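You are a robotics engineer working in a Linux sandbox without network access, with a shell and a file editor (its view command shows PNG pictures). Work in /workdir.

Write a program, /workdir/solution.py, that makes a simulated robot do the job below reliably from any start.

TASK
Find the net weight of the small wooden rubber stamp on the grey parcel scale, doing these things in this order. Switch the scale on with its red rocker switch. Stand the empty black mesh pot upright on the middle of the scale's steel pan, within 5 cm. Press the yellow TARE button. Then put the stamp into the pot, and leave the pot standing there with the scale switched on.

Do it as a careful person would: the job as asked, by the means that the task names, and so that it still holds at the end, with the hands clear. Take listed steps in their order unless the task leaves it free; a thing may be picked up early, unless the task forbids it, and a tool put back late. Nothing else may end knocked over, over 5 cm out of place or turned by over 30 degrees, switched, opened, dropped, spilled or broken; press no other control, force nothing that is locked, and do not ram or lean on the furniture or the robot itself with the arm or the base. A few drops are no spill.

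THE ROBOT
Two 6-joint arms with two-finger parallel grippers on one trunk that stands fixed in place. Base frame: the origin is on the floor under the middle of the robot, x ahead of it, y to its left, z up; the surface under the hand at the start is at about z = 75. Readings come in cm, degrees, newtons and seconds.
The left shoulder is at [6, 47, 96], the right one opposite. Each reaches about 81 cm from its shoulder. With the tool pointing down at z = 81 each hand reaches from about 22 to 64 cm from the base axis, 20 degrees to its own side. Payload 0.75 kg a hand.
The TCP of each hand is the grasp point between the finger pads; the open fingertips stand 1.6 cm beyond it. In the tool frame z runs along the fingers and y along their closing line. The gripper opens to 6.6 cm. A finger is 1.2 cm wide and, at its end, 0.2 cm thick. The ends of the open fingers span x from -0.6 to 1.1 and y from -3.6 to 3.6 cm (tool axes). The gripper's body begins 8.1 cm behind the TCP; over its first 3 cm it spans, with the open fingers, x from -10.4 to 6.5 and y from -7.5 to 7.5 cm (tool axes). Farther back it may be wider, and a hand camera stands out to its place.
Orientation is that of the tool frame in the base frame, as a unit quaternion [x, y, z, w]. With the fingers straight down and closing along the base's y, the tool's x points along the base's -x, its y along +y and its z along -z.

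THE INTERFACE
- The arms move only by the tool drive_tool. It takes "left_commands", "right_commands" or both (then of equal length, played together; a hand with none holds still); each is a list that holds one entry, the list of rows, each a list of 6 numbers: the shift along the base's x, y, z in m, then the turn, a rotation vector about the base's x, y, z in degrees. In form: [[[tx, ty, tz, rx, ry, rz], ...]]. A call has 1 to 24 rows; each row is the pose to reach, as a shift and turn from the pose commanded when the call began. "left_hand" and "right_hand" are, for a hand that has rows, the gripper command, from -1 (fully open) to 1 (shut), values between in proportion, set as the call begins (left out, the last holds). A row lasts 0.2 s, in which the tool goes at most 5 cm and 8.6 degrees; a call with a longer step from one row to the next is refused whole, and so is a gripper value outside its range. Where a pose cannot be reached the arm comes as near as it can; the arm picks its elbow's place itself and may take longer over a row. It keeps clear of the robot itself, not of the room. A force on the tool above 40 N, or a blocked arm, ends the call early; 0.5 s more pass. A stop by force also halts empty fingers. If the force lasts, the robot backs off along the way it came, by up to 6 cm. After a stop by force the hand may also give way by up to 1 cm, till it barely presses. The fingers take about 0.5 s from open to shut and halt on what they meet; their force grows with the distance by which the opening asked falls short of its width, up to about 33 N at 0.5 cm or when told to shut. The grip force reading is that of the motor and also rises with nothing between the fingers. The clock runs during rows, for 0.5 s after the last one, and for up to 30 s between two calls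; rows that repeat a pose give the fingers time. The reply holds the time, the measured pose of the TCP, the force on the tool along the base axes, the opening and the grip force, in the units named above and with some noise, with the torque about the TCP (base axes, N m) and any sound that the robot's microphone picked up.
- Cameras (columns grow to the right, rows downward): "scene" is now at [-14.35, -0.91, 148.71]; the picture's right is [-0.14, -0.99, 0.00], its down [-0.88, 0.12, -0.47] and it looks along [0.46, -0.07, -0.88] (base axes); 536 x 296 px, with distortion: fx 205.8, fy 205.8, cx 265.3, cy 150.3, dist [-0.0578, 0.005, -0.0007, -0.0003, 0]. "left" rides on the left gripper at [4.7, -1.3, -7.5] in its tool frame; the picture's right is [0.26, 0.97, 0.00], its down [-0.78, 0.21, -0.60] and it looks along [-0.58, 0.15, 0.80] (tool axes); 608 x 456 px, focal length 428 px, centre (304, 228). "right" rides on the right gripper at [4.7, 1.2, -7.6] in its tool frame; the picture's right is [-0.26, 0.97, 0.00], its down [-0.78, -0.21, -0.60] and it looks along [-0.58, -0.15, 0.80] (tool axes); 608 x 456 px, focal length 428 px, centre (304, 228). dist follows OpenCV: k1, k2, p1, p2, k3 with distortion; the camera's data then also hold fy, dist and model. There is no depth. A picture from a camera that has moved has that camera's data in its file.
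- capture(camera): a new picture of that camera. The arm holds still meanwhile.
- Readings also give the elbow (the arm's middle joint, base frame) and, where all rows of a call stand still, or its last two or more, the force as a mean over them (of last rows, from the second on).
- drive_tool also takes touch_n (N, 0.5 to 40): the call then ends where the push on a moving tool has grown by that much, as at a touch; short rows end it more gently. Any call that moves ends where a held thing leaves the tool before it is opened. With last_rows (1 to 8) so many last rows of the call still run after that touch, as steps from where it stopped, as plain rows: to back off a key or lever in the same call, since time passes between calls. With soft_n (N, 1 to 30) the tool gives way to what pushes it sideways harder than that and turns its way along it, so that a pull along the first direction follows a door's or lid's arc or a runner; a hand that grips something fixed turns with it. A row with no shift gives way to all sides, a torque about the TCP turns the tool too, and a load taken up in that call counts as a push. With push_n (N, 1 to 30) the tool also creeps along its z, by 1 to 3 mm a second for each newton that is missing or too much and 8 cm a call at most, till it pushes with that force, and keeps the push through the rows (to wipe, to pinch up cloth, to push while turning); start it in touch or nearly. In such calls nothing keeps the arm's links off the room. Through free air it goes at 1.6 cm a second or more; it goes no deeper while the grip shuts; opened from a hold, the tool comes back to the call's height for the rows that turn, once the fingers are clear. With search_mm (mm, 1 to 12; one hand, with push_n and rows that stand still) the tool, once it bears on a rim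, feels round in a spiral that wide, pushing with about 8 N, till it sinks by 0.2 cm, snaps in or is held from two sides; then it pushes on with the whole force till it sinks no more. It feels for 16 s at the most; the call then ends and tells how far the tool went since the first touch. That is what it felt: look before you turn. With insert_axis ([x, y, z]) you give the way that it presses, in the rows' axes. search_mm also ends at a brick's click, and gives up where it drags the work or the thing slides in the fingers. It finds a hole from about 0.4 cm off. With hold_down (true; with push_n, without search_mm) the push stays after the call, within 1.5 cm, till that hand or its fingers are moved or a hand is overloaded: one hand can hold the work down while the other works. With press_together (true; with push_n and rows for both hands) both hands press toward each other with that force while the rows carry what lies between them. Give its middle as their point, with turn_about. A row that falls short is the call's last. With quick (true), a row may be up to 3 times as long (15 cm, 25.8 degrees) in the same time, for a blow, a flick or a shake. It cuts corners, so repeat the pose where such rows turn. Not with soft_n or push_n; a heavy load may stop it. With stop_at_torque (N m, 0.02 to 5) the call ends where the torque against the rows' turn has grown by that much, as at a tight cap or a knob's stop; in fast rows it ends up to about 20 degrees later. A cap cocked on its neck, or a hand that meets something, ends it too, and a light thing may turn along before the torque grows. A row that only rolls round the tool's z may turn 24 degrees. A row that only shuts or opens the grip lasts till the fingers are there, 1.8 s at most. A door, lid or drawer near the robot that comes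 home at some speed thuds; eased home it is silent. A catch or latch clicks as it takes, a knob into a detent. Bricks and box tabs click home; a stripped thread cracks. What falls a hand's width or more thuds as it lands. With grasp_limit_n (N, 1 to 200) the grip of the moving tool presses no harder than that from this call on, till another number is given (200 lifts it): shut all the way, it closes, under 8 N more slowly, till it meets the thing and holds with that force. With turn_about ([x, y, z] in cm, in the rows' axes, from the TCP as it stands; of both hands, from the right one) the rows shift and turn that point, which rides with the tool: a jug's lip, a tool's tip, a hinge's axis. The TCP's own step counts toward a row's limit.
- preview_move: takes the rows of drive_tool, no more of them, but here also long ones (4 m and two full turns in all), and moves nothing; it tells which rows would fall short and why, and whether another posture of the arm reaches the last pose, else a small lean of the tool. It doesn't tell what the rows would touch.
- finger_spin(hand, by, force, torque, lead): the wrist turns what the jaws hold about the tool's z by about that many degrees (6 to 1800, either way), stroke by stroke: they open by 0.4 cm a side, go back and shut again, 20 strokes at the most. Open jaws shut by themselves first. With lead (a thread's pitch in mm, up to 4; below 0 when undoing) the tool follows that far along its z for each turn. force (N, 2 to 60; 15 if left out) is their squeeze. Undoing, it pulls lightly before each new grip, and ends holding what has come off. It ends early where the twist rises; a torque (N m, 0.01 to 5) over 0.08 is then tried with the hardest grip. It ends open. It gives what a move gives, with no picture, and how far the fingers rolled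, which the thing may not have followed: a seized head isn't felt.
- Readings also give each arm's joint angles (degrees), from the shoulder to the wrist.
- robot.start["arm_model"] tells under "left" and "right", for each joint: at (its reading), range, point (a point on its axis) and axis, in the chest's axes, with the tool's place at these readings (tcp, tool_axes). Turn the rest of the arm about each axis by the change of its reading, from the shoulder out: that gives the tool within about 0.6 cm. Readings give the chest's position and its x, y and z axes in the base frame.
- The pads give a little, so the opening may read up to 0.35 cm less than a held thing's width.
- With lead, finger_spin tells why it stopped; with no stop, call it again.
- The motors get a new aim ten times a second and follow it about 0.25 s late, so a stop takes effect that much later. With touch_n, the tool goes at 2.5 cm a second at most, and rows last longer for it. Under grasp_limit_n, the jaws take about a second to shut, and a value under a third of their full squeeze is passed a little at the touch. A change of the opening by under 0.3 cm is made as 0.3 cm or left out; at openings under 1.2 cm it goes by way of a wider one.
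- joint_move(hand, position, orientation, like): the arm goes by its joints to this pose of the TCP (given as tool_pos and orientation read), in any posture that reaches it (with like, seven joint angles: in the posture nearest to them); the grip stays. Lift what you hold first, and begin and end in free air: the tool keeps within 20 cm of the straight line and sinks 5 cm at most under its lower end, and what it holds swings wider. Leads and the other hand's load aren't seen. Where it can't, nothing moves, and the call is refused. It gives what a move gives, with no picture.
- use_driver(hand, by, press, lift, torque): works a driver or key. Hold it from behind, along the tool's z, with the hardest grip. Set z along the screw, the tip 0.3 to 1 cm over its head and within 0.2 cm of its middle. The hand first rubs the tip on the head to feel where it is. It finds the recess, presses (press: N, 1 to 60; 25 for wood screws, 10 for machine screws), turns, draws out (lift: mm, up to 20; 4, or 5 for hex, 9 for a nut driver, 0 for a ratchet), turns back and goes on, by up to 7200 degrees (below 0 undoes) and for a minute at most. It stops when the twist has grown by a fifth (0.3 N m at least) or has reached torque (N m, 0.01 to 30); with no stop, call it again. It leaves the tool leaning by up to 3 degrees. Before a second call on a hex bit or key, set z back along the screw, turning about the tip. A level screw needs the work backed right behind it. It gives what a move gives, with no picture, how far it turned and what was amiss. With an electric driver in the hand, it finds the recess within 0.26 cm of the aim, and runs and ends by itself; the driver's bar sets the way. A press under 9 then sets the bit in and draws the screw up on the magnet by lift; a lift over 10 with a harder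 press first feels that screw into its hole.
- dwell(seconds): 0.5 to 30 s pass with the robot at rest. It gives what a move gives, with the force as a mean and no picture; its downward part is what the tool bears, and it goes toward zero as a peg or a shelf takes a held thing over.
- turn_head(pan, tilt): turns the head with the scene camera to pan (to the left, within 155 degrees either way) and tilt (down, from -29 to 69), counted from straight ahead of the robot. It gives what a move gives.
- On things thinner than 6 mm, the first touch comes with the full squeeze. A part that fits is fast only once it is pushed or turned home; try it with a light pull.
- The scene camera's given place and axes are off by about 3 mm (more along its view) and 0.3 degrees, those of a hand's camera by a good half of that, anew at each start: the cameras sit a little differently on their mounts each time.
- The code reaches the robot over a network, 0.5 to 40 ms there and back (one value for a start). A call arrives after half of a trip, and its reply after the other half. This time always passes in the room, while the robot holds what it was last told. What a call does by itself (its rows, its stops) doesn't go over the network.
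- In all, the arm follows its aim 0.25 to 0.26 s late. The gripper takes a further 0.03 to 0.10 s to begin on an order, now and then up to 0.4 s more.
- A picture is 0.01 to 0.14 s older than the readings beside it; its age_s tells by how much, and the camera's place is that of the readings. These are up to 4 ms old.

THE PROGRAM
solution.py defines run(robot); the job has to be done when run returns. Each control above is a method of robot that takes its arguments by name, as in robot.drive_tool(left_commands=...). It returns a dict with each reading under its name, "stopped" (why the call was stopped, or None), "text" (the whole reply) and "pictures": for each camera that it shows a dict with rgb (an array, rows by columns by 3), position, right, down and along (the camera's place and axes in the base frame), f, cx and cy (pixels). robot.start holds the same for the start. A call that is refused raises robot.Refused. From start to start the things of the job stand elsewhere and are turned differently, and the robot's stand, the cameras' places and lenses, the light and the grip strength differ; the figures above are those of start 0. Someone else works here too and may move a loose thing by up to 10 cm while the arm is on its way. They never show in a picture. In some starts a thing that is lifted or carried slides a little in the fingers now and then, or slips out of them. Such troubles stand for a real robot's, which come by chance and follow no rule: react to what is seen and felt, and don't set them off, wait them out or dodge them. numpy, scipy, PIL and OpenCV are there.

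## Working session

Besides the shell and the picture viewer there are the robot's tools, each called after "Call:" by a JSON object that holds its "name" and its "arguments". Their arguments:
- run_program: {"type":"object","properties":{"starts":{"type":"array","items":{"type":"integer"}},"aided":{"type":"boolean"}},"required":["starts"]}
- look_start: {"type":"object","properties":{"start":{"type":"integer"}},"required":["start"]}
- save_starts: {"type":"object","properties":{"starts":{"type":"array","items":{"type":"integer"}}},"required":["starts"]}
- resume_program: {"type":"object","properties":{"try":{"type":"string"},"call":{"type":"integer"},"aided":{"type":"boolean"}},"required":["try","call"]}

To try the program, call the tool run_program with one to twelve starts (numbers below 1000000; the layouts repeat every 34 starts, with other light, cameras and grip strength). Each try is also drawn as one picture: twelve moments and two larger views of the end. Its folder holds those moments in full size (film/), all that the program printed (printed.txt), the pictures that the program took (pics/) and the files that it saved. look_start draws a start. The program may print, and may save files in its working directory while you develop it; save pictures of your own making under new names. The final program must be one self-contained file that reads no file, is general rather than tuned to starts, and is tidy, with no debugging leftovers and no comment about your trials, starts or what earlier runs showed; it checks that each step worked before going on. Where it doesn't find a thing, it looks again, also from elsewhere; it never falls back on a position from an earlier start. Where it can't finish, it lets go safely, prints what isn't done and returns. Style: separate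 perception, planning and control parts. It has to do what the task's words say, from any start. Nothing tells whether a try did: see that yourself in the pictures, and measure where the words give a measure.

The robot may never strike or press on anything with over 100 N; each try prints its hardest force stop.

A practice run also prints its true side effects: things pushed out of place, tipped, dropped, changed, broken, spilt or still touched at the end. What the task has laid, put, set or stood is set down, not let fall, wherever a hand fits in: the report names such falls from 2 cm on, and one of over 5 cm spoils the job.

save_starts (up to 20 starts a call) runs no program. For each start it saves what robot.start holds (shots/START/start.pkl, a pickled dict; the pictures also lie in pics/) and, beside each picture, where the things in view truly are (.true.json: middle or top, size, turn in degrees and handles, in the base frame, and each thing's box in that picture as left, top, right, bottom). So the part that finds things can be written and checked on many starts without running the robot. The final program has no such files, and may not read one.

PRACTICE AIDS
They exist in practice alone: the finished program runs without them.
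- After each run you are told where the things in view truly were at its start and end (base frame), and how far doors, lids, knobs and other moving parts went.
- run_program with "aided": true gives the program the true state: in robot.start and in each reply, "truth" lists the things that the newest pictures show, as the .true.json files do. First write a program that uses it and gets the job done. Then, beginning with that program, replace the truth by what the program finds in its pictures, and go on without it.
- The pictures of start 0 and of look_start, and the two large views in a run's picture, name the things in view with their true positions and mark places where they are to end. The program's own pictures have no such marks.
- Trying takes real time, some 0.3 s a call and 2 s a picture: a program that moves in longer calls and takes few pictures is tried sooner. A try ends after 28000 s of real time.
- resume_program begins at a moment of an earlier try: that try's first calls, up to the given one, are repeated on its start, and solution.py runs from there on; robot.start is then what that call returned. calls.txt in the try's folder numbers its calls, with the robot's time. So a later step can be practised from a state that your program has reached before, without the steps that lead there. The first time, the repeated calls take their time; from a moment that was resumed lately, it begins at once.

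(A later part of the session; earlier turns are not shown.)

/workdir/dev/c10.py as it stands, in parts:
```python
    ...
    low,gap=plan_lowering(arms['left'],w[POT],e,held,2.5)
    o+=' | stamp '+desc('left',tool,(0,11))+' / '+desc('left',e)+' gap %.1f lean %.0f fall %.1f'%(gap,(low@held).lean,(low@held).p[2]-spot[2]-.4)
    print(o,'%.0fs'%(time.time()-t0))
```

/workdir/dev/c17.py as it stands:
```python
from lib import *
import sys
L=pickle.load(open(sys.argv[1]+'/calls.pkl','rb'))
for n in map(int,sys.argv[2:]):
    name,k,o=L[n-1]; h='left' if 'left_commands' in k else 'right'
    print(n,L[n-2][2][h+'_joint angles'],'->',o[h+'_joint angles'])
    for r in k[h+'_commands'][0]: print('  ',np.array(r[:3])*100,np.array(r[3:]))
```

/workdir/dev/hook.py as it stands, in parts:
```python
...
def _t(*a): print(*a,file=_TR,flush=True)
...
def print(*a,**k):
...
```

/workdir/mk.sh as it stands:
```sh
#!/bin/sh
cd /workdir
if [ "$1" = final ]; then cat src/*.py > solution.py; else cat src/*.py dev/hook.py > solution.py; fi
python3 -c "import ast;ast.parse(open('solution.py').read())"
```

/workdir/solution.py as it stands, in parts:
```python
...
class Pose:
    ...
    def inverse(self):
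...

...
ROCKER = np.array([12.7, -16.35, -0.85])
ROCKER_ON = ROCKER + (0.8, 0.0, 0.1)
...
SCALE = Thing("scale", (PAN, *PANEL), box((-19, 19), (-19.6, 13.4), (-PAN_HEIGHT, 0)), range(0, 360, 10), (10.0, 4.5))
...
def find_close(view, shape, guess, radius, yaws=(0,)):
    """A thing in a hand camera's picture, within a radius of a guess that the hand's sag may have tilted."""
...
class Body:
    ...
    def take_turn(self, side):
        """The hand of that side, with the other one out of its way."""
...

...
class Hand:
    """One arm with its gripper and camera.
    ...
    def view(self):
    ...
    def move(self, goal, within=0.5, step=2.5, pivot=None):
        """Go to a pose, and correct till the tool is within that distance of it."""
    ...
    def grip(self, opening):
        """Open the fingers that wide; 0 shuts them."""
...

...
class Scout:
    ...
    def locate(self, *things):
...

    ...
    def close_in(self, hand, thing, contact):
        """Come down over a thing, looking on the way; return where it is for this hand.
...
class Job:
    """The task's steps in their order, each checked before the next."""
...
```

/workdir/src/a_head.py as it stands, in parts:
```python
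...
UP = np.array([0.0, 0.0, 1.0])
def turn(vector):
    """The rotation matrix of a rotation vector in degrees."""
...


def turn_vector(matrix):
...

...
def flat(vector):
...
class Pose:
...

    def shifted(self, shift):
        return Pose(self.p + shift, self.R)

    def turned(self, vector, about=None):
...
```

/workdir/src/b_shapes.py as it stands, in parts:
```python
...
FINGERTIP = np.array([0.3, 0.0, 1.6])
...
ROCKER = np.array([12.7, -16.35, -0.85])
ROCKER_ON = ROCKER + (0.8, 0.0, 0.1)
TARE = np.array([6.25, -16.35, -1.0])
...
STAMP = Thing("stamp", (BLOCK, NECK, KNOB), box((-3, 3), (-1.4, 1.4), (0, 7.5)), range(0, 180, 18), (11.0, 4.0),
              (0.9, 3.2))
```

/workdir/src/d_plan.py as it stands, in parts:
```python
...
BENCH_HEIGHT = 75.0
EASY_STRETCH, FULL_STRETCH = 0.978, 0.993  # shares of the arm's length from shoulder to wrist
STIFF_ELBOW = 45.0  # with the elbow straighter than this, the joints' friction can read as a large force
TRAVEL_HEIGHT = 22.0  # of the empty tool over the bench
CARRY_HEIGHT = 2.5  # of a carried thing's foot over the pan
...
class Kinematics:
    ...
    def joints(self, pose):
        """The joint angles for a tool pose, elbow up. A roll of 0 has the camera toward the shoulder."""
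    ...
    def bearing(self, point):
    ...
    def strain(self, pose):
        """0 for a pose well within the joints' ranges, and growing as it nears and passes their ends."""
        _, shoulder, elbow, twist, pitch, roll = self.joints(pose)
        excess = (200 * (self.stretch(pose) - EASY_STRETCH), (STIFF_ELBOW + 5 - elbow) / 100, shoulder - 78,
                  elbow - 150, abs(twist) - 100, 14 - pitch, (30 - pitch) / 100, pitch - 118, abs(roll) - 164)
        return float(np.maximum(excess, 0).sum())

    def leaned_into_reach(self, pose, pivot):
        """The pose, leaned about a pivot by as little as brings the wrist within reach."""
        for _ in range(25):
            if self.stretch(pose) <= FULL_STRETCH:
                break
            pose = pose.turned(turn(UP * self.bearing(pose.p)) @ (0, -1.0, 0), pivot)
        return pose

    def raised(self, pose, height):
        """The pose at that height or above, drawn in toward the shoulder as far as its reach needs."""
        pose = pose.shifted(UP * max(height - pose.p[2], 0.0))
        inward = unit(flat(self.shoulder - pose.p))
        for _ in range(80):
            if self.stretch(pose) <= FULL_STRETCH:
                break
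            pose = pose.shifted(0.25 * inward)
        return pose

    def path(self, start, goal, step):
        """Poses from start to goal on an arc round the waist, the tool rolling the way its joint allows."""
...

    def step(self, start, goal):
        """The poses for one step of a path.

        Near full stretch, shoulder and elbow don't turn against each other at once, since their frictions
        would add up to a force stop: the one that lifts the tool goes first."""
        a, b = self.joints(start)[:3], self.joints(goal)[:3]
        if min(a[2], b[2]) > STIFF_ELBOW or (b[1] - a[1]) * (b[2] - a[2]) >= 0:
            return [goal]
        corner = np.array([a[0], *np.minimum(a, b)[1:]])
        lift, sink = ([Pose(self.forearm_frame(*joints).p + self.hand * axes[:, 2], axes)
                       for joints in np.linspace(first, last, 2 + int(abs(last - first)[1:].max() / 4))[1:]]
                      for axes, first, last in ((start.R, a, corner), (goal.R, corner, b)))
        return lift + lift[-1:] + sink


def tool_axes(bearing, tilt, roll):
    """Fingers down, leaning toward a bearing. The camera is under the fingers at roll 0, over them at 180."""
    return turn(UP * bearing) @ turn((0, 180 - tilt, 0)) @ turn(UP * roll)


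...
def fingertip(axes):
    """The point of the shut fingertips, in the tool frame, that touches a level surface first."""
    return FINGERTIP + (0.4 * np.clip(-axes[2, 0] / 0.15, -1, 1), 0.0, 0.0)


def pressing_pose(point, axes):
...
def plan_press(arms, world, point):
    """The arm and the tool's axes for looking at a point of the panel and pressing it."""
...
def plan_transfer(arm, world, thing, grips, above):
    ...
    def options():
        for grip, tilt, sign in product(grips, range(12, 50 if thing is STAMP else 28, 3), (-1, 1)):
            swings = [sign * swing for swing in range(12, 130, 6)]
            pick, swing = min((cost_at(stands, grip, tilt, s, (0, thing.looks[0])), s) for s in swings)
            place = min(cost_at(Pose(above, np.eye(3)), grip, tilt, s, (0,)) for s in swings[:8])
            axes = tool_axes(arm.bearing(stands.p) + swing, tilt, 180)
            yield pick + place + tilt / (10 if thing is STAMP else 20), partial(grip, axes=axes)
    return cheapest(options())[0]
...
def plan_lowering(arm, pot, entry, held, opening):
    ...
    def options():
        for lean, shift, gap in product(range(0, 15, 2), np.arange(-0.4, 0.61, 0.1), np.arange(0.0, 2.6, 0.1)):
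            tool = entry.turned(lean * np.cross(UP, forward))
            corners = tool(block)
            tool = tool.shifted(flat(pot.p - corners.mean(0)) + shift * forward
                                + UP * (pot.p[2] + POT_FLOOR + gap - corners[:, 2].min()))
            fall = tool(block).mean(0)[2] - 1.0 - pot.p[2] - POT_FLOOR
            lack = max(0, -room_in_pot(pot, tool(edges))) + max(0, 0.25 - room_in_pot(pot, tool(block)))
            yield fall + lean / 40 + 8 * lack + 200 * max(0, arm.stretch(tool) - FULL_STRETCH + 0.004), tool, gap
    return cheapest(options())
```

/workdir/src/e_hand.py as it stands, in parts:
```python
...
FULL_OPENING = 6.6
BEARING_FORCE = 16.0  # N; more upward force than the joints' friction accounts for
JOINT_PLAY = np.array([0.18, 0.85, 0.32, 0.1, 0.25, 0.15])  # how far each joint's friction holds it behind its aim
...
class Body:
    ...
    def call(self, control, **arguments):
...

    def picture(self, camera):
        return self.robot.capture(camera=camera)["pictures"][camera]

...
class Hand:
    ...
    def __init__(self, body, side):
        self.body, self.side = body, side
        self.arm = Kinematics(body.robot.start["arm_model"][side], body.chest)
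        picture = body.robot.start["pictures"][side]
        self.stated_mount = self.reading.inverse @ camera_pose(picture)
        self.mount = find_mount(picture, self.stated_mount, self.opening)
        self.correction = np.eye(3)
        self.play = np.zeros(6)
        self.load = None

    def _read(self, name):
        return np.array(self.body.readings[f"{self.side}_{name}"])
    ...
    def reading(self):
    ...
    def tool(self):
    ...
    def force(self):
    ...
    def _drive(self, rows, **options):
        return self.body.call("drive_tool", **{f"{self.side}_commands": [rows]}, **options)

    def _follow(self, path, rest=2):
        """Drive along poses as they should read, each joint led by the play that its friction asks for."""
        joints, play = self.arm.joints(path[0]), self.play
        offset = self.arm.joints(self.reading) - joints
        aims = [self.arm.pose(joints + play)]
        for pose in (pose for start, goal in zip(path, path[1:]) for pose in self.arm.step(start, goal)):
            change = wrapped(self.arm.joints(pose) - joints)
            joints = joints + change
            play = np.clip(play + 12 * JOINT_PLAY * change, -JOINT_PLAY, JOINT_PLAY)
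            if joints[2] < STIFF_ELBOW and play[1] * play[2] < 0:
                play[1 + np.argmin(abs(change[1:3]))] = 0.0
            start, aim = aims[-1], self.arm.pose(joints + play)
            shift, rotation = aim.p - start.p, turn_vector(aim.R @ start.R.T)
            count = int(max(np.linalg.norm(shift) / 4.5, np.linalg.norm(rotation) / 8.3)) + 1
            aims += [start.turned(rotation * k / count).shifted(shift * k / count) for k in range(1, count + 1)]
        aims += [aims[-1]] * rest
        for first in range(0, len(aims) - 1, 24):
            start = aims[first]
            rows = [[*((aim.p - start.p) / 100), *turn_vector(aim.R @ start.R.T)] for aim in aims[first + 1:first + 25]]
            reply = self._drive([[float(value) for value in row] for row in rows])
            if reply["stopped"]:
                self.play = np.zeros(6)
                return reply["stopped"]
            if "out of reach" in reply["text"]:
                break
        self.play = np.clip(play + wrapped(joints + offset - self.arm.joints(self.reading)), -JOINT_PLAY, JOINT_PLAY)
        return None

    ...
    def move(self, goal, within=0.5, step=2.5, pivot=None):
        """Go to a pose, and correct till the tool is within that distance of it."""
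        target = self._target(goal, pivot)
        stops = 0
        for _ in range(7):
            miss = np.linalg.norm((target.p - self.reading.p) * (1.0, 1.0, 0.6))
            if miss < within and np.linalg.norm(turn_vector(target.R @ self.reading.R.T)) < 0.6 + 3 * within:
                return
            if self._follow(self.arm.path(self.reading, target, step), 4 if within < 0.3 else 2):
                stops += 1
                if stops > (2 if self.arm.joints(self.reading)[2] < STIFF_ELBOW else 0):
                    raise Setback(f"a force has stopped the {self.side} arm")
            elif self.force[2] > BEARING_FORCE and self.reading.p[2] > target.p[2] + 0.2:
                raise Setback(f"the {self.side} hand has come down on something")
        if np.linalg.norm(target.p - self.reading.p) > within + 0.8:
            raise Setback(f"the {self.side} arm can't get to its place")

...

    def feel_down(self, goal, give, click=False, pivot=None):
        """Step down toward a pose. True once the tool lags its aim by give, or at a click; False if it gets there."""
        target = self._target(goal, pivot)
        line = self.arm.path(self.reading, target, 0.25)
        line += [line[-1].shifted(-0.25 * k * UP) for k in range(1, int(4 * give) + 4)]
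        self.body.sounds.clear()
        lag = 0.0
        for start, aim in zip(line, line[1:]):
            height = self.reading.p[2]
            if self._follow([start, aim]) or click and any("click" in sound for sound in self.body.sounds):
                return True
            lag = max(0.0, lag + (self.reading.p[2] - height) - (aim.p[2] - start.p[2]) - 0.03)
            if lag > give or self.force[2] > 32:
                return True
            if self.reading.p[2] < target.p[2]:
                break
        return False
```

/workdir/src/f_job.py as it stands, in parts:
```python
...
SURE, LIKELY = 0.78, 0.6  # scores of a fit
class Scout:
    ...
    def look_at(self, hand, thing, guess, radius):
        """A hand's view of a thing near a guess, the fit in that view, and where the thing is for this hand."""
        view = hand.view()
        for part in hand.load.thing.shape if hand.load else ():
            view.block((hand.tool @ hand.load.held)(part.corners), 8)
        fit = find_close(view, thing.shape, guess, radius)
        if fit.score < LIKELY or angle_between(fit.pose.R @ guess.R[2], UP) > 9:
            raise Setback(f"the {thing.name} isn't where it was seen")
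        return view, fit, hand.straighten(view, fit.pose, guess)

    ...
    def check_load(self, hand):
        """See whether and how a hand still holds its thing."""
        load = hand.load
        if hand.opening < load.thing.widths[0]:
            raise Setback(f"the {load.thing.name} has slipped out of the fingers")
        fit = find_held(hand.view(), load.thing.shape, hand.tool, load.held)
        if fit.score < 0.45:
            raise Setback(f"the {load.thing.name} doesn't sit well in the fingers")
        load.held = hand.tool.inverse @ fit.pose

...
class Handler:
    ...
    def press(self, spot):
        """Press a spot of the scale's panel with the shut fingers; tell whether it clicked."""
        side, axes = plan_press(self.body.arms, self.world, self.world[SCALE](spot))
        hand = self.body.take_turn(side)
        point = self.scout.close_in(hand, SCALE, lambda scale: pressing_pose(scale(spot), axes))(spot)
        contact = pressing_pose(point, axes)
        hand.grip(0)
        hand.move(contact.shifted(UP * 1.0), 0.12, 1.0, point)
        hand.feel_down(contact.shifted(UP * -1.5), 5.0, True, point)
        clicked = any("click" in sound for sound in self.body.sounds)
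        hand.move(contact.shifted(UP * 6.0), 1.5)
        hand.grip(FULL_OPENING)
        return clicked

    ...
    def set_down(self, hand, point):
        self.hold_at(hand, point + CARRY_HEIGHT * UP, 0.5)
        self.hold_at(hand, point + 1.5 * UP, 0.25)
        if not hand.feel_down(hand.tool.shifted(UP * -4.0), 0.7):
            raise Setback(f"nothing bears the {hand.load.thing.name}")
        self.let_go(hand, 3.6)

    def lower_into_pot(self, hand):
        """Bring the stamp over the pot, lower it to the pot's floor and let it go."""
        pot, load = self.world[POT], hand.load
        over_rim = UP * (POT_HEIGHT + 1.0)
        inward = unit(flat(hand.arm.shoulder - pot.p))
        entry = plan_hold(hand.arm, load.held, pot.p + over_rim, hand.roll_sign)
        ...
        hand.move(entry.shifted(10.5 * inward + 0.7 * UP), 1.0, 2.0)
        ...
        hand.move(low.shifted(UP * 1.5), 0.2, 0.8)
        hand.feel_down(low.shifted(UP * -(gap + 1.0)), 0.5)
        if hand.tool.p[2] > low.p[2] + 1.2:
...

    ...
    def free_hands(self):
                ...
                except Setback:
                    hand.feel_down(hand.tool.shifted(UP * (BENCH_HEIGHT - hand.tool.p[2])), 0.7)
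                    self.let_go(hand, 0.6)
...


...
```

```bash
cd /workdir/dev && sed -i "s/L\[n-2\]\[2\]\[h+'_joint angles'\]/[l for l in L[:n-1] if h+'_joint angles' in l[2]][-1][2][h+'_joint angles']/" c17.py && python3 c17.py ../runs/011_start15 122 125
```

```text
122 [38.3, 46.4, 0.0, 40.8, 18.0, 56.1, 153.2] -> [39.2, 51.0, 0.0, 30.5, 13.2, 63.5, 161.9]
   [-0.11  0.09  2.38] [-0.1  -0.29 -0.12]
   [-0.34  0.27  4.27] [-0.1  -0.29 -0.11]
   [-0.66  0.53  6.14] [-0.1  -0.29 -0.11]
   [-0.66  0.53  6.14] [-0.1  -0.29 -0.11]
   [-0.02  0.41  1.95] [2.24 3.07 4.42]
   [ 0.36 -0.42 -0.5 ] [2.33 2.91 4.18]
   [ 0.36 -0.42 -0.5 ] [2.33 2.91 4.18]
   [ 0.36 -0.42 -0.5 ] [2.33 2.91 4.18]
   [ 0.36 -0.42 -0.5 ] [2.33 2.91 4.18]
   [ 0.36 -0.42 -0.5 ] [2.33 2.91 4.18]
125 [39.2, 51.0, 0.0, 30.5, 13.2, 63.5, 161.9] -> [39.4, 50.5, 0.0, 38.1, 13.6, 57.0, 160.4]
   [-0.28  0.23  2.31] [-0.77 -0.9   0.03]
   [-0.28  0.23  2.31] [-0.77 -0.9   0.03]
   [-0.09  0.07  0.09] [-0.22 -0.39 -0.08]
   [-0.25  0.2   1.51] [-0.65 -0.88 -0.08]
   [-0.25  0.2   1.51] [-0.65 -0.88 -0.08]
   [-0.06  0.07 -0.51] [-0.2  -0.44 -0.04]
   [-0.19  0.17  0.83] [-0.62 -0.95 -0.07]
   [-0.19  0.17  0.83] [-0.62 -0.95 -0.07]
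   [-0.03  0.07 -1.11] [-0.17 -0.5   0.  ]
   [-0.11  0.12  0.19] [-0.68 -1.11 -0.03]
   [-0.11  0.12  0.19] [-0.68 -1.11 -0.03]
   [-0.01  0.07 -1.7 ] [-0.14 -0.55  0.04]
   [-0.01  0.07 -0.66] [-0.64 -1.16  0.02]
   [-0.01  0.07 -0.66] [-0.64 -1.16  0.02]
   [ 0.02  0.07 -2.3 ] [-0.11 -0.61  0.08]
   [ 0.02  0.07 -2.3 ] [-0.11 -0.61  0.08]
   [ 0.02  0.07 -2.3 ] [-0.11 -0.61  0.08]
   [ 0.02  0.07 -2.3 ] [-0.11 -0.61  0.08]
   [ 0.02  0.07 -2.3 ] [-0.11 -0.61  0.08]
```

```bash
cd /workdir && cp -r src dev/src_v2 && python3 - <<'E'
import re
def sub(f,a,b):
    s=open(f).read(); assert s.count(a)==1,(f,a,s.count(a)); open(f,'w').write(s.replace(a,b))
def cut(f,a,b,new=''):
    s=open(f).read(); i=s.index(a); j=s.index(b,i) if b else len(s); open(f,'w').write(s[:i]+new+s[j:])
P='src/d_plan.py'; H='src/e_hand.py'; J='src/f_job.py'
cut(P,'EASY_STRETCH, FULL','TRAVEL_HEIGHT','''# Shares of the arm's length from shoulder to wrist. The straighter the arm, the more force its friction reads as.
EASY_STRETCH, FULL_STRETCH = 0.91, 0.951
''')
cut(P,'        _, shoulder, elbow, twist','    def raised','''        _, shoulder, elbow, twist, pitch, roll = self.joints(pose)
        stretch = self.stretch(pose)
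        excess = (8 * (stretch - EASY_STRETCH), 30 * (stretch - FULL_STRETCH), shoulder - 78, elbow - 150,
                  abs(twist) - 100, 14 - pitch, (30 - pitch) / 100, pitch - 118, abs(roll) - 164)
        return float(np.maximum(excess, 0).sum())

    def leaned_into_reach(self, pose, pivot):
        """The pose, leaned about a pivot by as little as brings the wrist within reach."""
        for _ in range(6):
            angle = np.clip(100 * (self.stretch(pose) - FULL_STRETCH), 0.0, 5.0)
            pose = pose.turned(turn(UP * self.bearing(pose.p)) @ (0, -angle, 0), pivot)
        return pose

''')
cut(P,'\n    def step(self','\n\ndef tool_axes')
sub(P,'pick + place + tilt / (10 if thing is STAMP else 20)','pick + place + (tilt / 22) ** 2')
sub(P,'range(12, 50 if thing is STAMP else 28, 3)','range(12, 43 if thing is STAMP else 31, 3)')
sub(P,'product(range(0, 15, 2), np.arange(-0.4, 0.61, 0.1), np.arange(0.0, 2.6, 0.1))','product(range(-8, 15, 2), np.arange(-0.4, 0.61, 0.1), np.arange(0.0, 3.1, 0.1))')
sub(P,'fall + lean / 40 + 8 * lack + 200 * max(0, arm.stretch(tool) - FULL_STRETCH + 0.004)','fall + abs(lean) / 40 + 8 * lack + 200 * max(0, arm.stretch(tool) - FULL_STRETCH)')
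sub(P,'''    """The point of the shut fingertips, in the tool frame, that touches a level surface first."""
    return FINGERTIP + (0.4 * np.clip''','''    """The point of the shut fingertips to press with, in the tool frame: toward the edge that is lower."""
    return FINGERTIP + (0.25 * np.clip''')
sub('src/b_shapes.py','ROCKER + (0.8, 0.0, 0.1)','ROCKER + (1.05, 0.0, 0.15)')
cut(H,'        for pose in (pose for start','            change =','        for pose in path[1:]:\n')
cut(H,'            if joints[2] < STIFF','            start, aim = aims[-1]')
sub(H,'stops > (2 if self.arm.joints(self.reading)[2] < STIFF_ELBOW else 0)','stops > (2 if self.arm.stretch(self.reading) > EASY_STRETCH else 0)')
sub(H,'''        return self.body.call("drive_tool", **{f"{self.side}_commands": [rows]}, **options)
''','''        """Drive through poses, each given as its shift and turn from the last command."""
        self.command = self.command.turned(rows[-1][3:]).shifted(rows[-1][:3])
        rows = [[float(value) for value in row * (0.01, 0.01, 0.01, 1, 1, 1)] for row in np.array(rows)]
        return self.body.call("drive_tool", **{f"{self.side}_commands": [rows]}, **options)
''')
sub(H,'''            start = aims[first]
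            rows = [[*((aim.p - start.p) / 100), *turn_vector(aim.R @ start.R.T)] for aim in aims[first + 1:first + 25]]
            reply = self._drive([[float(value) for value in row] for row in rows])
''','''            reply = self._drive([aims[first].step_to(aim) for aim in aims[first + 1:first + 25]])
''')
sub(H,'''        self.play = np.zeros(6)
        self.load = None
''','''        self.play = np.zeros(6)
        self.command = self.reading  # the sum of all commands; only its changes are used
        self.load = None
''')
cut(H,'    def feel_down',None,'''    def feel_down(self, depth):
        """Step down by at most that depth; tell whether something has come to bear the tool or its load."""
        aim, floor = self.reading, self.reading.p[2] - depth
        lag, friction = 0.0, 8.0
        while self.reading.p[2] > floor and aim.p[2] > floor - 3.0:
            height = self.reading.p[2]
            start, aim = aim, aim.shifted(-0.25 * UP)
            stopped = self._follow([start, aim])
            sunk = height - self.reading.p[2]
            lag = max(0.0, lag + 0.22 - sunk)
            if sunk > 0.18:
                friction = max(friction, self.force[2])
            if stopped or lag > 0.6 or self.force[2] > friction + 5.0:
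                return True
        return False

    def push(self, depth):
        """Push straight down, by at most that depth, and come back the same way; tell whether something clicked."""
        start, command, play = self.reading, self.command, self.play
        self.body.sounds.clear()
        for _ in range(36):
            drift = flat(self.reading.p - start.p)
            if self._follow([self.reading, self.reading.shifted(-0.25 * UP - 0.5 * drift)]):
                return self.body.heard("click")
            if self.body.heard("click") or self.force[2] > MOST_PUSH or self.reading.p[2] < start.p[2] - depth:
                break
        way_back = self.command.step_to(command)
        self._drive([way_back * min(k / 5, 1.0) for k in range(1, 8)])
        self.play = play
        return self.body.heard("click")


''')
sub(H,'''BEARING_FORCE''' + ''' = 16.0''','''MOST_PUSH = 33.0  # N
BEARING_FORCE = 16.0''')
sub(H,'''    def picture(self, camera):''','''    def heard(self, sound):
        return any(sound in line for line in self.sounds)

    def picture(self, camera):''')
sub('src/a_head.py','''    def shifted(self, shift):''','''    def step_to(self, other):
        """The shift and the turn, as six numbers, that take this pose to another."""
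        return np.concatenate([other.p - self.p, turn_vector(other.R @ self.R.T)])

    def shifted(self, shift):''')
sub(J,'''        hand.feel_down(contact.shifted(UP * -1.5), 5.0, True, point)
        clicked = any("click" in sound for sound in self.body.sounds)
''','''        clicked = hand.push(2.5)
''')
sub(J,'hand.feel_down(hand.tool.shifted(UP * -4.0), 0.7)','hand.feel_down(4.0)')
sub(J,'hand.feel_down(low.shifted(UP * -(gap + 1.0)), 0.5)','hand.feel_down(hand.tool.p[2] - low.p[2] + gap + 1.0)')
sub(J,'hand.feel_down(hand.tool.shifted(UP * (BENCH_HEIGHT - hand.tool.p[2])), 0.7)','hand.feel_down(hand.tool.p[2] - BENCH_HEIGHT)')
sub(J,'if fit.score < LIKELY or angle','if fit.score < (0.4 if hand.load else LIKELY) or angle')
sub(J,'if fit.score < 0.45:','if fit.score < 0.3:')
sub(J,'(part.corners), 8)','(part.corners), 6)')
E
grep -n STIFF src/*.py; cd dev && python3 c10.py
```

```text
0 spot [0. 0.] pot r t21 e98 p30 r155 s0.0 c0.0 / r t21 e50 p61 r155 s0.0 c0.0 lean 0 | stamp l t12 e123 p27 r161 s0.0 c0.0 / l t12 e48 p78 r157 s0.0 c0.0 gap 0.0 lean 4 fall 0.1 1s
1 spot [-1.  -1.5] pot r t30 e117 p33 r82 s0.0 c0.0 / r t30 e35 p58 r155 s0.4 c0.0 lean 0 | stamp l t15 e129 p30 r101 s0.0 c0.0 / l t15 e47 p76 r155 s0.1 c0.0 gap 0.0 lean 6 fall 0.3 1s
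2 spot [0.  0.5] pot r t12 e112 p34 r153 s0.0 c0.0 / r t12 e50 p70 r153 s0.0 c0.0 lean 0 | stamp l t21 e87 p32 r159 s0.0 c0.0 / l t21 e48 p69 r157 s0.0 c0.0 gap 0.0 lean 8 fall 0.4 1s
3 spot [0. 0.] pot r t12 e109 p35 r-155 s0.0 c0.0 / r t12 e69 p62 r-155 s0.0 c0.0 lean 0 | stamp l t21 e114 p31 r-102 s0.0 c0.0 / l t21 e48 p69 r-157 s0.0 c0.0 gap 0.0 lean 8 fall 0.5 1s
4 spot [ 0.  -0.5] pot r t24 e122 p32 r93 s0.0 c0.0 / r t24 e46 p59 r157 s0.1 c0.0 lean 0 | stamp l t12 e112 p32 r-153 s0.0 c0.0 / l t12 e48 p78 r-158 s0.0 c0.0 gap 0.0 lean 4 fall 0.2 1s
5 spot [-2.5  1.5] pot r t30 e126 p32 r76 s0.0 c0.0 / r t30 e47 p53 r152 s0.0 c0.0 lean 0 | stamp l t27 e109 p31 r-91 s0.0 c0.0 / l t27 e44 p63 r-159 s0.1 c0.0 gap 0.5 lean 8 fall 0.9 1s
6 spot [-2.5  1.5] pot r t30 e110 p31 r93 s0.0 c0.0 / r t30 e34 p58 r157 s0.5 c0.0 lean 1 | stamp l t39 e127 p30 r-48 s0.0 c0.0 / l t39 e37 p52 r-160 s0.3 c0.0 gap 1.6 lean 6 fall 1.9 1s
7 spot [-1.5  2. ] pot r t12 e72 p50 r163 s0.0 c0.0 / r t12 e50 p70 r154 s0.0 c0.0 lean 0 | stamp l t27 e91 p31 r-118 s0.0 c0.0 / l t27 e46 p63 r-157 s0.1 c0.0 gap 0.4 lean 8 fall 0.9 1s
8 spot [-1.5  2.5] pot r t12 e104 p37 r-156 s0.0 c0.0 / r t12 e60 p66 r-154 s0.0 c0.0 lean 0 | stamp l t27 e112 p31 r-89 s0.0 c0.0 / l t27 e46 p63 r-159 s0.1 c0.0 gap 0.2 lean 10 fall 0.6 1s
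9 spot [-1.   0.5] pot r t27 e105 p32 r103 s0.0 c0.0 / r t27 e49 p56 r153 s0.0 c0.0 lean 0 | stamp l t24 e124 p31 r81 s0.0 c0.0 / l t24 e46 p66 r155 s0.1 c0.0 gap 0.0 lean 10 fall 0.5 1s
10 spot [-1.  0.] pot r t27 e85 p29 r151 s0.0 c0.0 / r t27 e43 p58 r154 s0.2 c0.0 lean 0 | stamp l t24 e99 p29 r-120 s0.0 c0.0 / l t24 e49 p65 r-155 s0.0 c0.0 gap 0.0 lean 10 fall 0.6 1s
11 spot [-0.5 -0.5] pot r t30 e105 p32 r96 s0.0 c0.0 / r t30 e44 p54 r154 s0.1 c0.0 lean 0 | stamp l t21 e76 p37 r-160 s0.0 c0.0 / l t21 e50 p68 r-156 s0.0 c0.0 gap 0.1 lean 8 fall 0.4 1s
12 spot [-3.  0.] pot r t30 e90 p30 r123 s0.0 c0.0 / r t30 e0 p75 r156 s2.8 c0.0 lean 8 | stamp l t36 e119 p32 r-61 s0.0 c0.0 / l t36 e40 p55 r-156 s0.2 c0.0 gap 1.4 lean 6 fall 1.6 1s
13 spot [-1.5 -2.5] pot r t30 e110 p31 r-93 s0.0 c0.0 / r t30 e0 p76 r-154 s2.2 c0.0 lean 6 | stamp l t12 e93 p40 r-155 s0.0 c0.0 / l t12 e67 p71 r-154 s0.0 c0.0 gap 0.1 lean 4 fall 0.3 1s
14 spot [0. 0.] pot r t21 e112 p30 r121 s0.0 c0.0 / r t21 e46 p63 r154 s0.1 c0.0 lean 0 | stamp l t21 e129 p30 r86 s0.0 c0.0 / l t21 e47 p69 r158 s0.0 c0.0 gap 0.1 lean 8 fall 0.4 1s
15 spot [-2.5  1.5] pot r t30 e135 p31 r71 s0.0 c0.0 / r t30 e4 p74 r156 s2.2 c0.0 lean 6 | stamp l t42 e119 p32 r-49 s0.0 c0.0 / l t42 e40 p47 r-160 s0.2 c0.0 gap 2.0 lean 4 fall 2.1 1s
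16 spot [-2.5  1.5] pot r t27 e138 p30 r77 s0.0 c0.0 / r t27 e46 p56 r157 s0.1 c0.0 lean 0 | stamp l t33 e115 p31 r-71 s0.0 c0.0 / l t33 e37 p60 r-158 s0.3 c0.0 gap 1.3 lean 6 fall 1.6 1s
17 spot [-2.5  1. ] pot r t30 e111 p30 r92 s0.0 c0.0 / r t30 e32 p59 r156 s0.7 c0.0 lean 1 | stamp l t30 e105 p32 r87 s0.0 c0.0 / l t30 e46 p59 r159 s0.1 c0.0 gap 0.4 lean 10 fall 0.9 1s
18 spot [-1.5 -1.5] pot r t30 e100 p30 r107 s0.0 c0.0 / r t30 e25 p63 r156 s1.3 c0.0 lean 3 | stamp l t15 e93 p36 r-153 s0.0 c0.0 / l t15 e49 p75 r-158 s0.0 c0.0 gap 0.0 lean 6 fall 0.3 1s
19 spot [-0.5  0.5] pot r t12 e88 p44 r-158 s0.0 c0.0 / r t12 e50 p70 r-153 s0.0 c0.0 lean 0 | stamp l t24 e123 p31 r-82 s0.0 c0.0 / l t24 e50 p65 r-156 s0.0 c0.0 gap 0.0 lean 10 fall 0.6 1s
20 spot [-2.5  1.5] pot r t30 e111 p30 r-92 s0.0 c0.0 / r t30 e31 p60 r-154 s0.8 c0.0 lean 2 | stamp l t33 e130 p30 r-58 s0.0 c0.0 / l t33 e40 p59 r-158 s0.2 c0.0 gap 1.1 lean 6 fall 1.4 1s
21 spot [-1.   1.5] pot r t15 e131 p30 r119 s0.0 c0.0 / r t15 e49 p68 r155 s0.0 c0.0 lean 0 | stamp l t24 e102 p31 r-110 s0.0 c0.0 / l t24 e47 p66 r-157 s0.1 c0.0 gap 0.0 lean 10 fall 0.6 1s
22 spot [-2.5  0. ] pot r t30 e125 p32 r-77 s0.0 c0.0 / r t30 e29 p61 r-158 s1.0 c0.0 lean 2 | stamp l t27 e119 p32 r-77 s0.0 c0.0 / l t27 e49 p62 r-154 s0.0 c0.0 gap 0.0 lean 12 fall 0.7 1s
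23 spot [-1.5 -1.5] pot r t30 e120 p33 r80 s0.0 c0.0 / r t30 e20 p65 r156 s1.6 c0.0 lean 4 | stamp l t21 e110 p30 r112 s0.0 c0.0 / l t21 e46 p70 r155 s0.1 c0.0 gap 0.1 lean 8 fall 0.4 1s
```

```bash
cd /workdir && sed -i 's/range(12, 43 if thing is STAMP else 31, 3)/range(12, 34 if thing is STAMP else 31, 3)/' src/d_plan.py && sed -i "s/' gap %.1f lean %.0f fall %.1f'%(gap/' entry lean %.0f gap %.1f lean %.0f fall %.1f'%((arms['left'].leaned_into_reach(e,spot+10.8*UP)@held).lean,gap/" dev/c10.py && cd dev && python3 c10.py | cut -d'|' -f2 | sed -n '7p;13p;16p;17p;21p'
cd /workdir && cat >> dev/hook.py <<'E'
_pu=Hand.push
def _push(self,depth):
    r=_pu(self,depth); _t('PUSH',r); return r
Hand.push=_push
E
cat > /tmp/exp.py <<'E'

def _run(robot):
    job=Job(robot); h=job.handler
    job.scout.locate(SCALE)
    def probe(hand,tag):
        v=hand.view(); f=find_close(v,SCALE.shape,G[0],1.0)
        tips=np.array([[-.12,0,1.6],[.87,0,1.6]])
        print(tag,'F',hand.force,'tips in rocker frame',(f.pose.inverse(hand.tool(tips))-ROCKER).ravel(),'score %.2f'%f.score,'read',hand.reading.p)
    side, axes = plan_press(job.body.arms, job.world, job.world[SCALE](ROCKER_ON))
    hand=job.body.take_turn(side)
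    for spot,gain in ((ROCKER+(-.6,0,.0),0.0),(ROCKER+(-.6,0,0),0.5)):
        G=[job.scout.close_in(hand, SCALE, lambda scale: pressing_pose(scale(spot), axes))]
        point=G[0](spot); contact=pressing_pose(point,axes)
        hand.grip(0); hand.move(contact.shifted(UP*1.0),.12,1.0,point)
        probe(hand,'above gain %.1f'%gain)
        start,command=hand.reading,hand.command
        for k in range(36):
            hand._follow([hand.reading,hand.reading.shifted(-.25*UP-gain*flat(hand.reading.p-start.p))])
            if k%3==2: probe(hand,str(k))
            if hand.force[2]>33: break
        probe(hand,'end')
        w=hand.command.step_to(command); print('way back',w)
        hand._drive([w*min(k/5,1.) for k in range(1,8)])
        probe(hand,'back')
        hand.move(contact.shifted(UP*6),1.5); hand.grip(6.6)
E
./mk.sh && cat /tmp/exp.py >> solution.py
```

```text
 stamp l t33 e123 p30 r-65 s0.0 c0.0 / l t33 e22 p67 r-161 s1.5 c0.0 entry lean 4 gap 2.1 lean 0 fall 2.1 1s
 stamp l t33 e118 p31 r-69 s0.0 c0.0 / l t33 e35 p60 r-163 s0.4 c0.0 entry lean 0 gap 1.7 lean 2 fall 1.8 1s
 stamp l t33 e113 p31 r-73 s0.0 c0.0 / l t33 e16 p69 r-163 s1.8 c0.0 entry lean 5 gap 2.2 lean 2 fall 2.3 1s
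 stamp l t33 e115 p31 r-71 s0.0 c0.0 / l t33 e37 p60 r-158 s0.3 c0.0 entry lean 0 gap 1.3 lean 6 fall 1.6 1s
 stamp l t33 e130 p30 r-58 s0.0 c0.0 / l t33 e40 p59 r-158 s0.2 c0.0 entry lean 0 gap 1.1 lean 6 fall 1.4 1s
```

Call:
{"name": "run_program", "arguments": {"starts": [3], "aided": true}}

```text
start 3: the program ran to its end; ended at 163 s after 139 calls; force stops 1, the hardest at 40 N; side effects: none; picture: runs/012_start3/film.png
truly, at the start (base frame, cm): scale switch middle [49.5, 7.7, 79.5], turned to -8.0 degrees (shut -8.0, open 8.0); pen pot middle [43.3, -43.9, 79.9], turned 84.0 degrees; scale platter top [33.0, -4.9, 80.8], turned 89.0 degrees; tare button middle [49.5, 1.2, 79.5], slid to -0.0 (shut 0.0, open 0.3); rubber stamp middle [37.6, 25.7, 78.7], turned 141.0 degrees; pen pot top [43.3, -43.9, 75.4], turned 84.0 degrees; parcel scale middle [36.0, -4.9, 77.9], turned 89.0 degrees
truly, at the end (base frame, cm): scale switch middle [49.5, 7.7, 79.5], turned to -8.0 degrees (shut -8.0, open 8.0); pen pot middle [43.3, -43.9, 79.9], turned 84.0 degrees; scale platter top [33.0, -4.9, 80.8], turned 89.0 degrees; tare button middle [49.5, 1.2, 79.5], slid to -0.0 (shut 0.0, open 0.3); rubber stamp middle [37.6, 25.7, 78.7], turned 141.0 degrees; pen pot top [43.3, -43.9, 75.4], turned 84.0 degrees; parcel scale middle [36.0, -4.9, 77.9], turned 89.0 degrees; pressure roller middle [78.7, -12.2, 78.3], turned to 0.0 degrees (shut 0.0, open 360.0); marker pen middle [40.0, 45.0, 75.9], turned -90.0 degrees; sleeve offcut middle [65.4, 42.7, 75.6], turned -90.0 degrees; tape dispenser middle [82.2, -17.3, 78.3], turned -90.0 degrees; used tape roll middle [82.0, -20.0, 78.3], turned -90.0 degrees; tape hub middle [82.0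, -20.0, 77.6], turned to 0.0 degrees (shut 0.0, open 360.0); sleeve offcut middle [58.5, -54.6, 74.7], turned -90.0 degrees; sleeve offcut middle [58.0, -58.9, 74.7], turned -90.0 degrees; sleeve offcut middle [58.2, -59.8, 75.0], turned -89.0 degrees
truly, parts that move: scale switch turns from -8 (shut) to 8 (open) degrees: -8 at the start, -8 to -8 on the way, -8 at the end; tare button slides from 0 (shut) to 3 (open) mm: -0 at the start, -0 to -0 on the way, -0 at the end; pressure roller turns from 0 (shut) to 360 (open) degrees: 0 at the start, 0 to 0 on the way, 0 at the end; tape hub turns from 0 (shut) to 360 (open) degrees: 0 at the start, 0 to 0 on the way, 0 at the end; tape brake turns from 0 (shut) to 7 (open) degrees: -0 at the start, -0 to -0 on the way, -0 at the end
re 0.94 read [50.81  5.64 80.98]
29 F [-2.1  1.  18.4] tips in rocker frame [-2.81 -1.53 -0.58 -3.19 -2.36 -0.19] score 0.93 read [51.02  5.51 80.97]
32 F [-7.5  6.7 21.2] tips in rocker frame [-3.07 -1.83 -0.46 -3.44 -2.65 -0.05] score 0.96 read [51.31  5.26 80.96]
35 F [-16.4  13.9  24.6] tips in rocker frame [-3.21 -2.05 -0.5  -3.57 -2.88 -0.09] score 0.96 read [51.5   5.14 80.92]
end F [-16.4  13.9  24.6] tips in rocker frame [-3.21 -2.06 -0.5  -3.57 -2.88 -0.09] score 0.96 read [51.5   5.14 80.92]
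way back [-0.08  0.05 12.5   1.    1.31  0.23]
back F [-3.1  0.5 -7.1] tips in rocker frame [-2.05 -0.94  5.62 -2.45 -1.8   5.9 ] score 1.00 read [50.22  6.13 87.22]
above gain 0.5 F [ 2.6 -1.1 -0.2] tips in rocker frame [-0.69  0.16  1.26 -1.11 -0.71  1.46] score 0.88 read [49.27  7.54 82.58]
2 F [-11.9  11.2   4.7] tips in rocker frame [-0.57  0.3   0.24 -0.99 -0.58  0.44] score 0.87 read [49.17  7.63 81.7 ]
5 F [ 5.3 -3.9  7.5] tips in rocker frame [-0.75  0.05 -0.26 -1.13 -0.82  0.02] score 0.80 read [49.51  7.29 81.64]
8 F [ 12.  -11.7   4.4] tips in rocker frame [-0.81  0.08 -0.38 -1.18 -0.79 -0.08] score 0.80 read [49.5   7.34 81.64]
11 F [ 15.3 -13.5   3.2] tips in rocker frame [-0.8   0.03 -0.31 -1.17 -0.83  0.01] score 0.81 read [49.5   7.41 81.65]
14 F [11.1 -8.2  9.7] tips in rocker frame [-0.76 -0.01 -0.25 -1.13 -0.86  0.09] score 0.82 read [49.51  7.48 81.63]
17 F [ 8.2 -3.7 16.3] tips in rocker frame [-0.76 -0.04 -0.2  -1.13 -0.89  0.16] score 0.83 read [49.52  7.51 81.61]
20 F [ 6.8 -2.7 19.6] tips in rocker frame [-0.74 -0.03 -0.17 -1.11 -0.87  0.19] score 0.83 read [49.51  7.54 81.61]
23 F [ 7.6 -2.5 25.9] tips in rocker frame [-0.78 -0.06 -0.03 -1.14 -0.89  0.36] score 1.00 read [49.54  7.53 81.57]
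26 F [ 9.2 -1.1 28.3] tips in rocker frame [-0.97 -0.13 -0.09 -1.31 -0.96  0.33] score 0.99 read [49.58  7.42 81.52]
29 F [10.6 -2.9 25.2] tips in rocker frame [-1.3  -0.18  0.13 -1.67 -1.    0.54] score 0.83 read [49.59  7.38 81.52]
32 F [11.9 -3.2 25.3] tips in rocker frame [-1.1  -0.15 -0.1  -1.43 -0.96  0.36] score 0.97 read [49.59  7.45 81.48]
35 F [13.  -0.8 33.2] tips in rocker frame [-0.89 -0.18 -0.26 -1.19 -0.98  0.23] score 0.79 read [49.6   7.49 81.44]
end F [13.  -0.8 33.2] tips in rocker frame [-0.92 -0.16 -0.32 -1.22 -0.97  0.17] score 0.79 read [49.6   7.49 81.44]
way back [ 2.94 -0.61  7.53  5.72  6.48 -0.96]
back F [-15.4  13.3   1.3] tips in rocker frame [-0.77  0.2   1.96 -1.16 -0.68  2.22] score 0.91 read [49.33  7.28 83.82]
```

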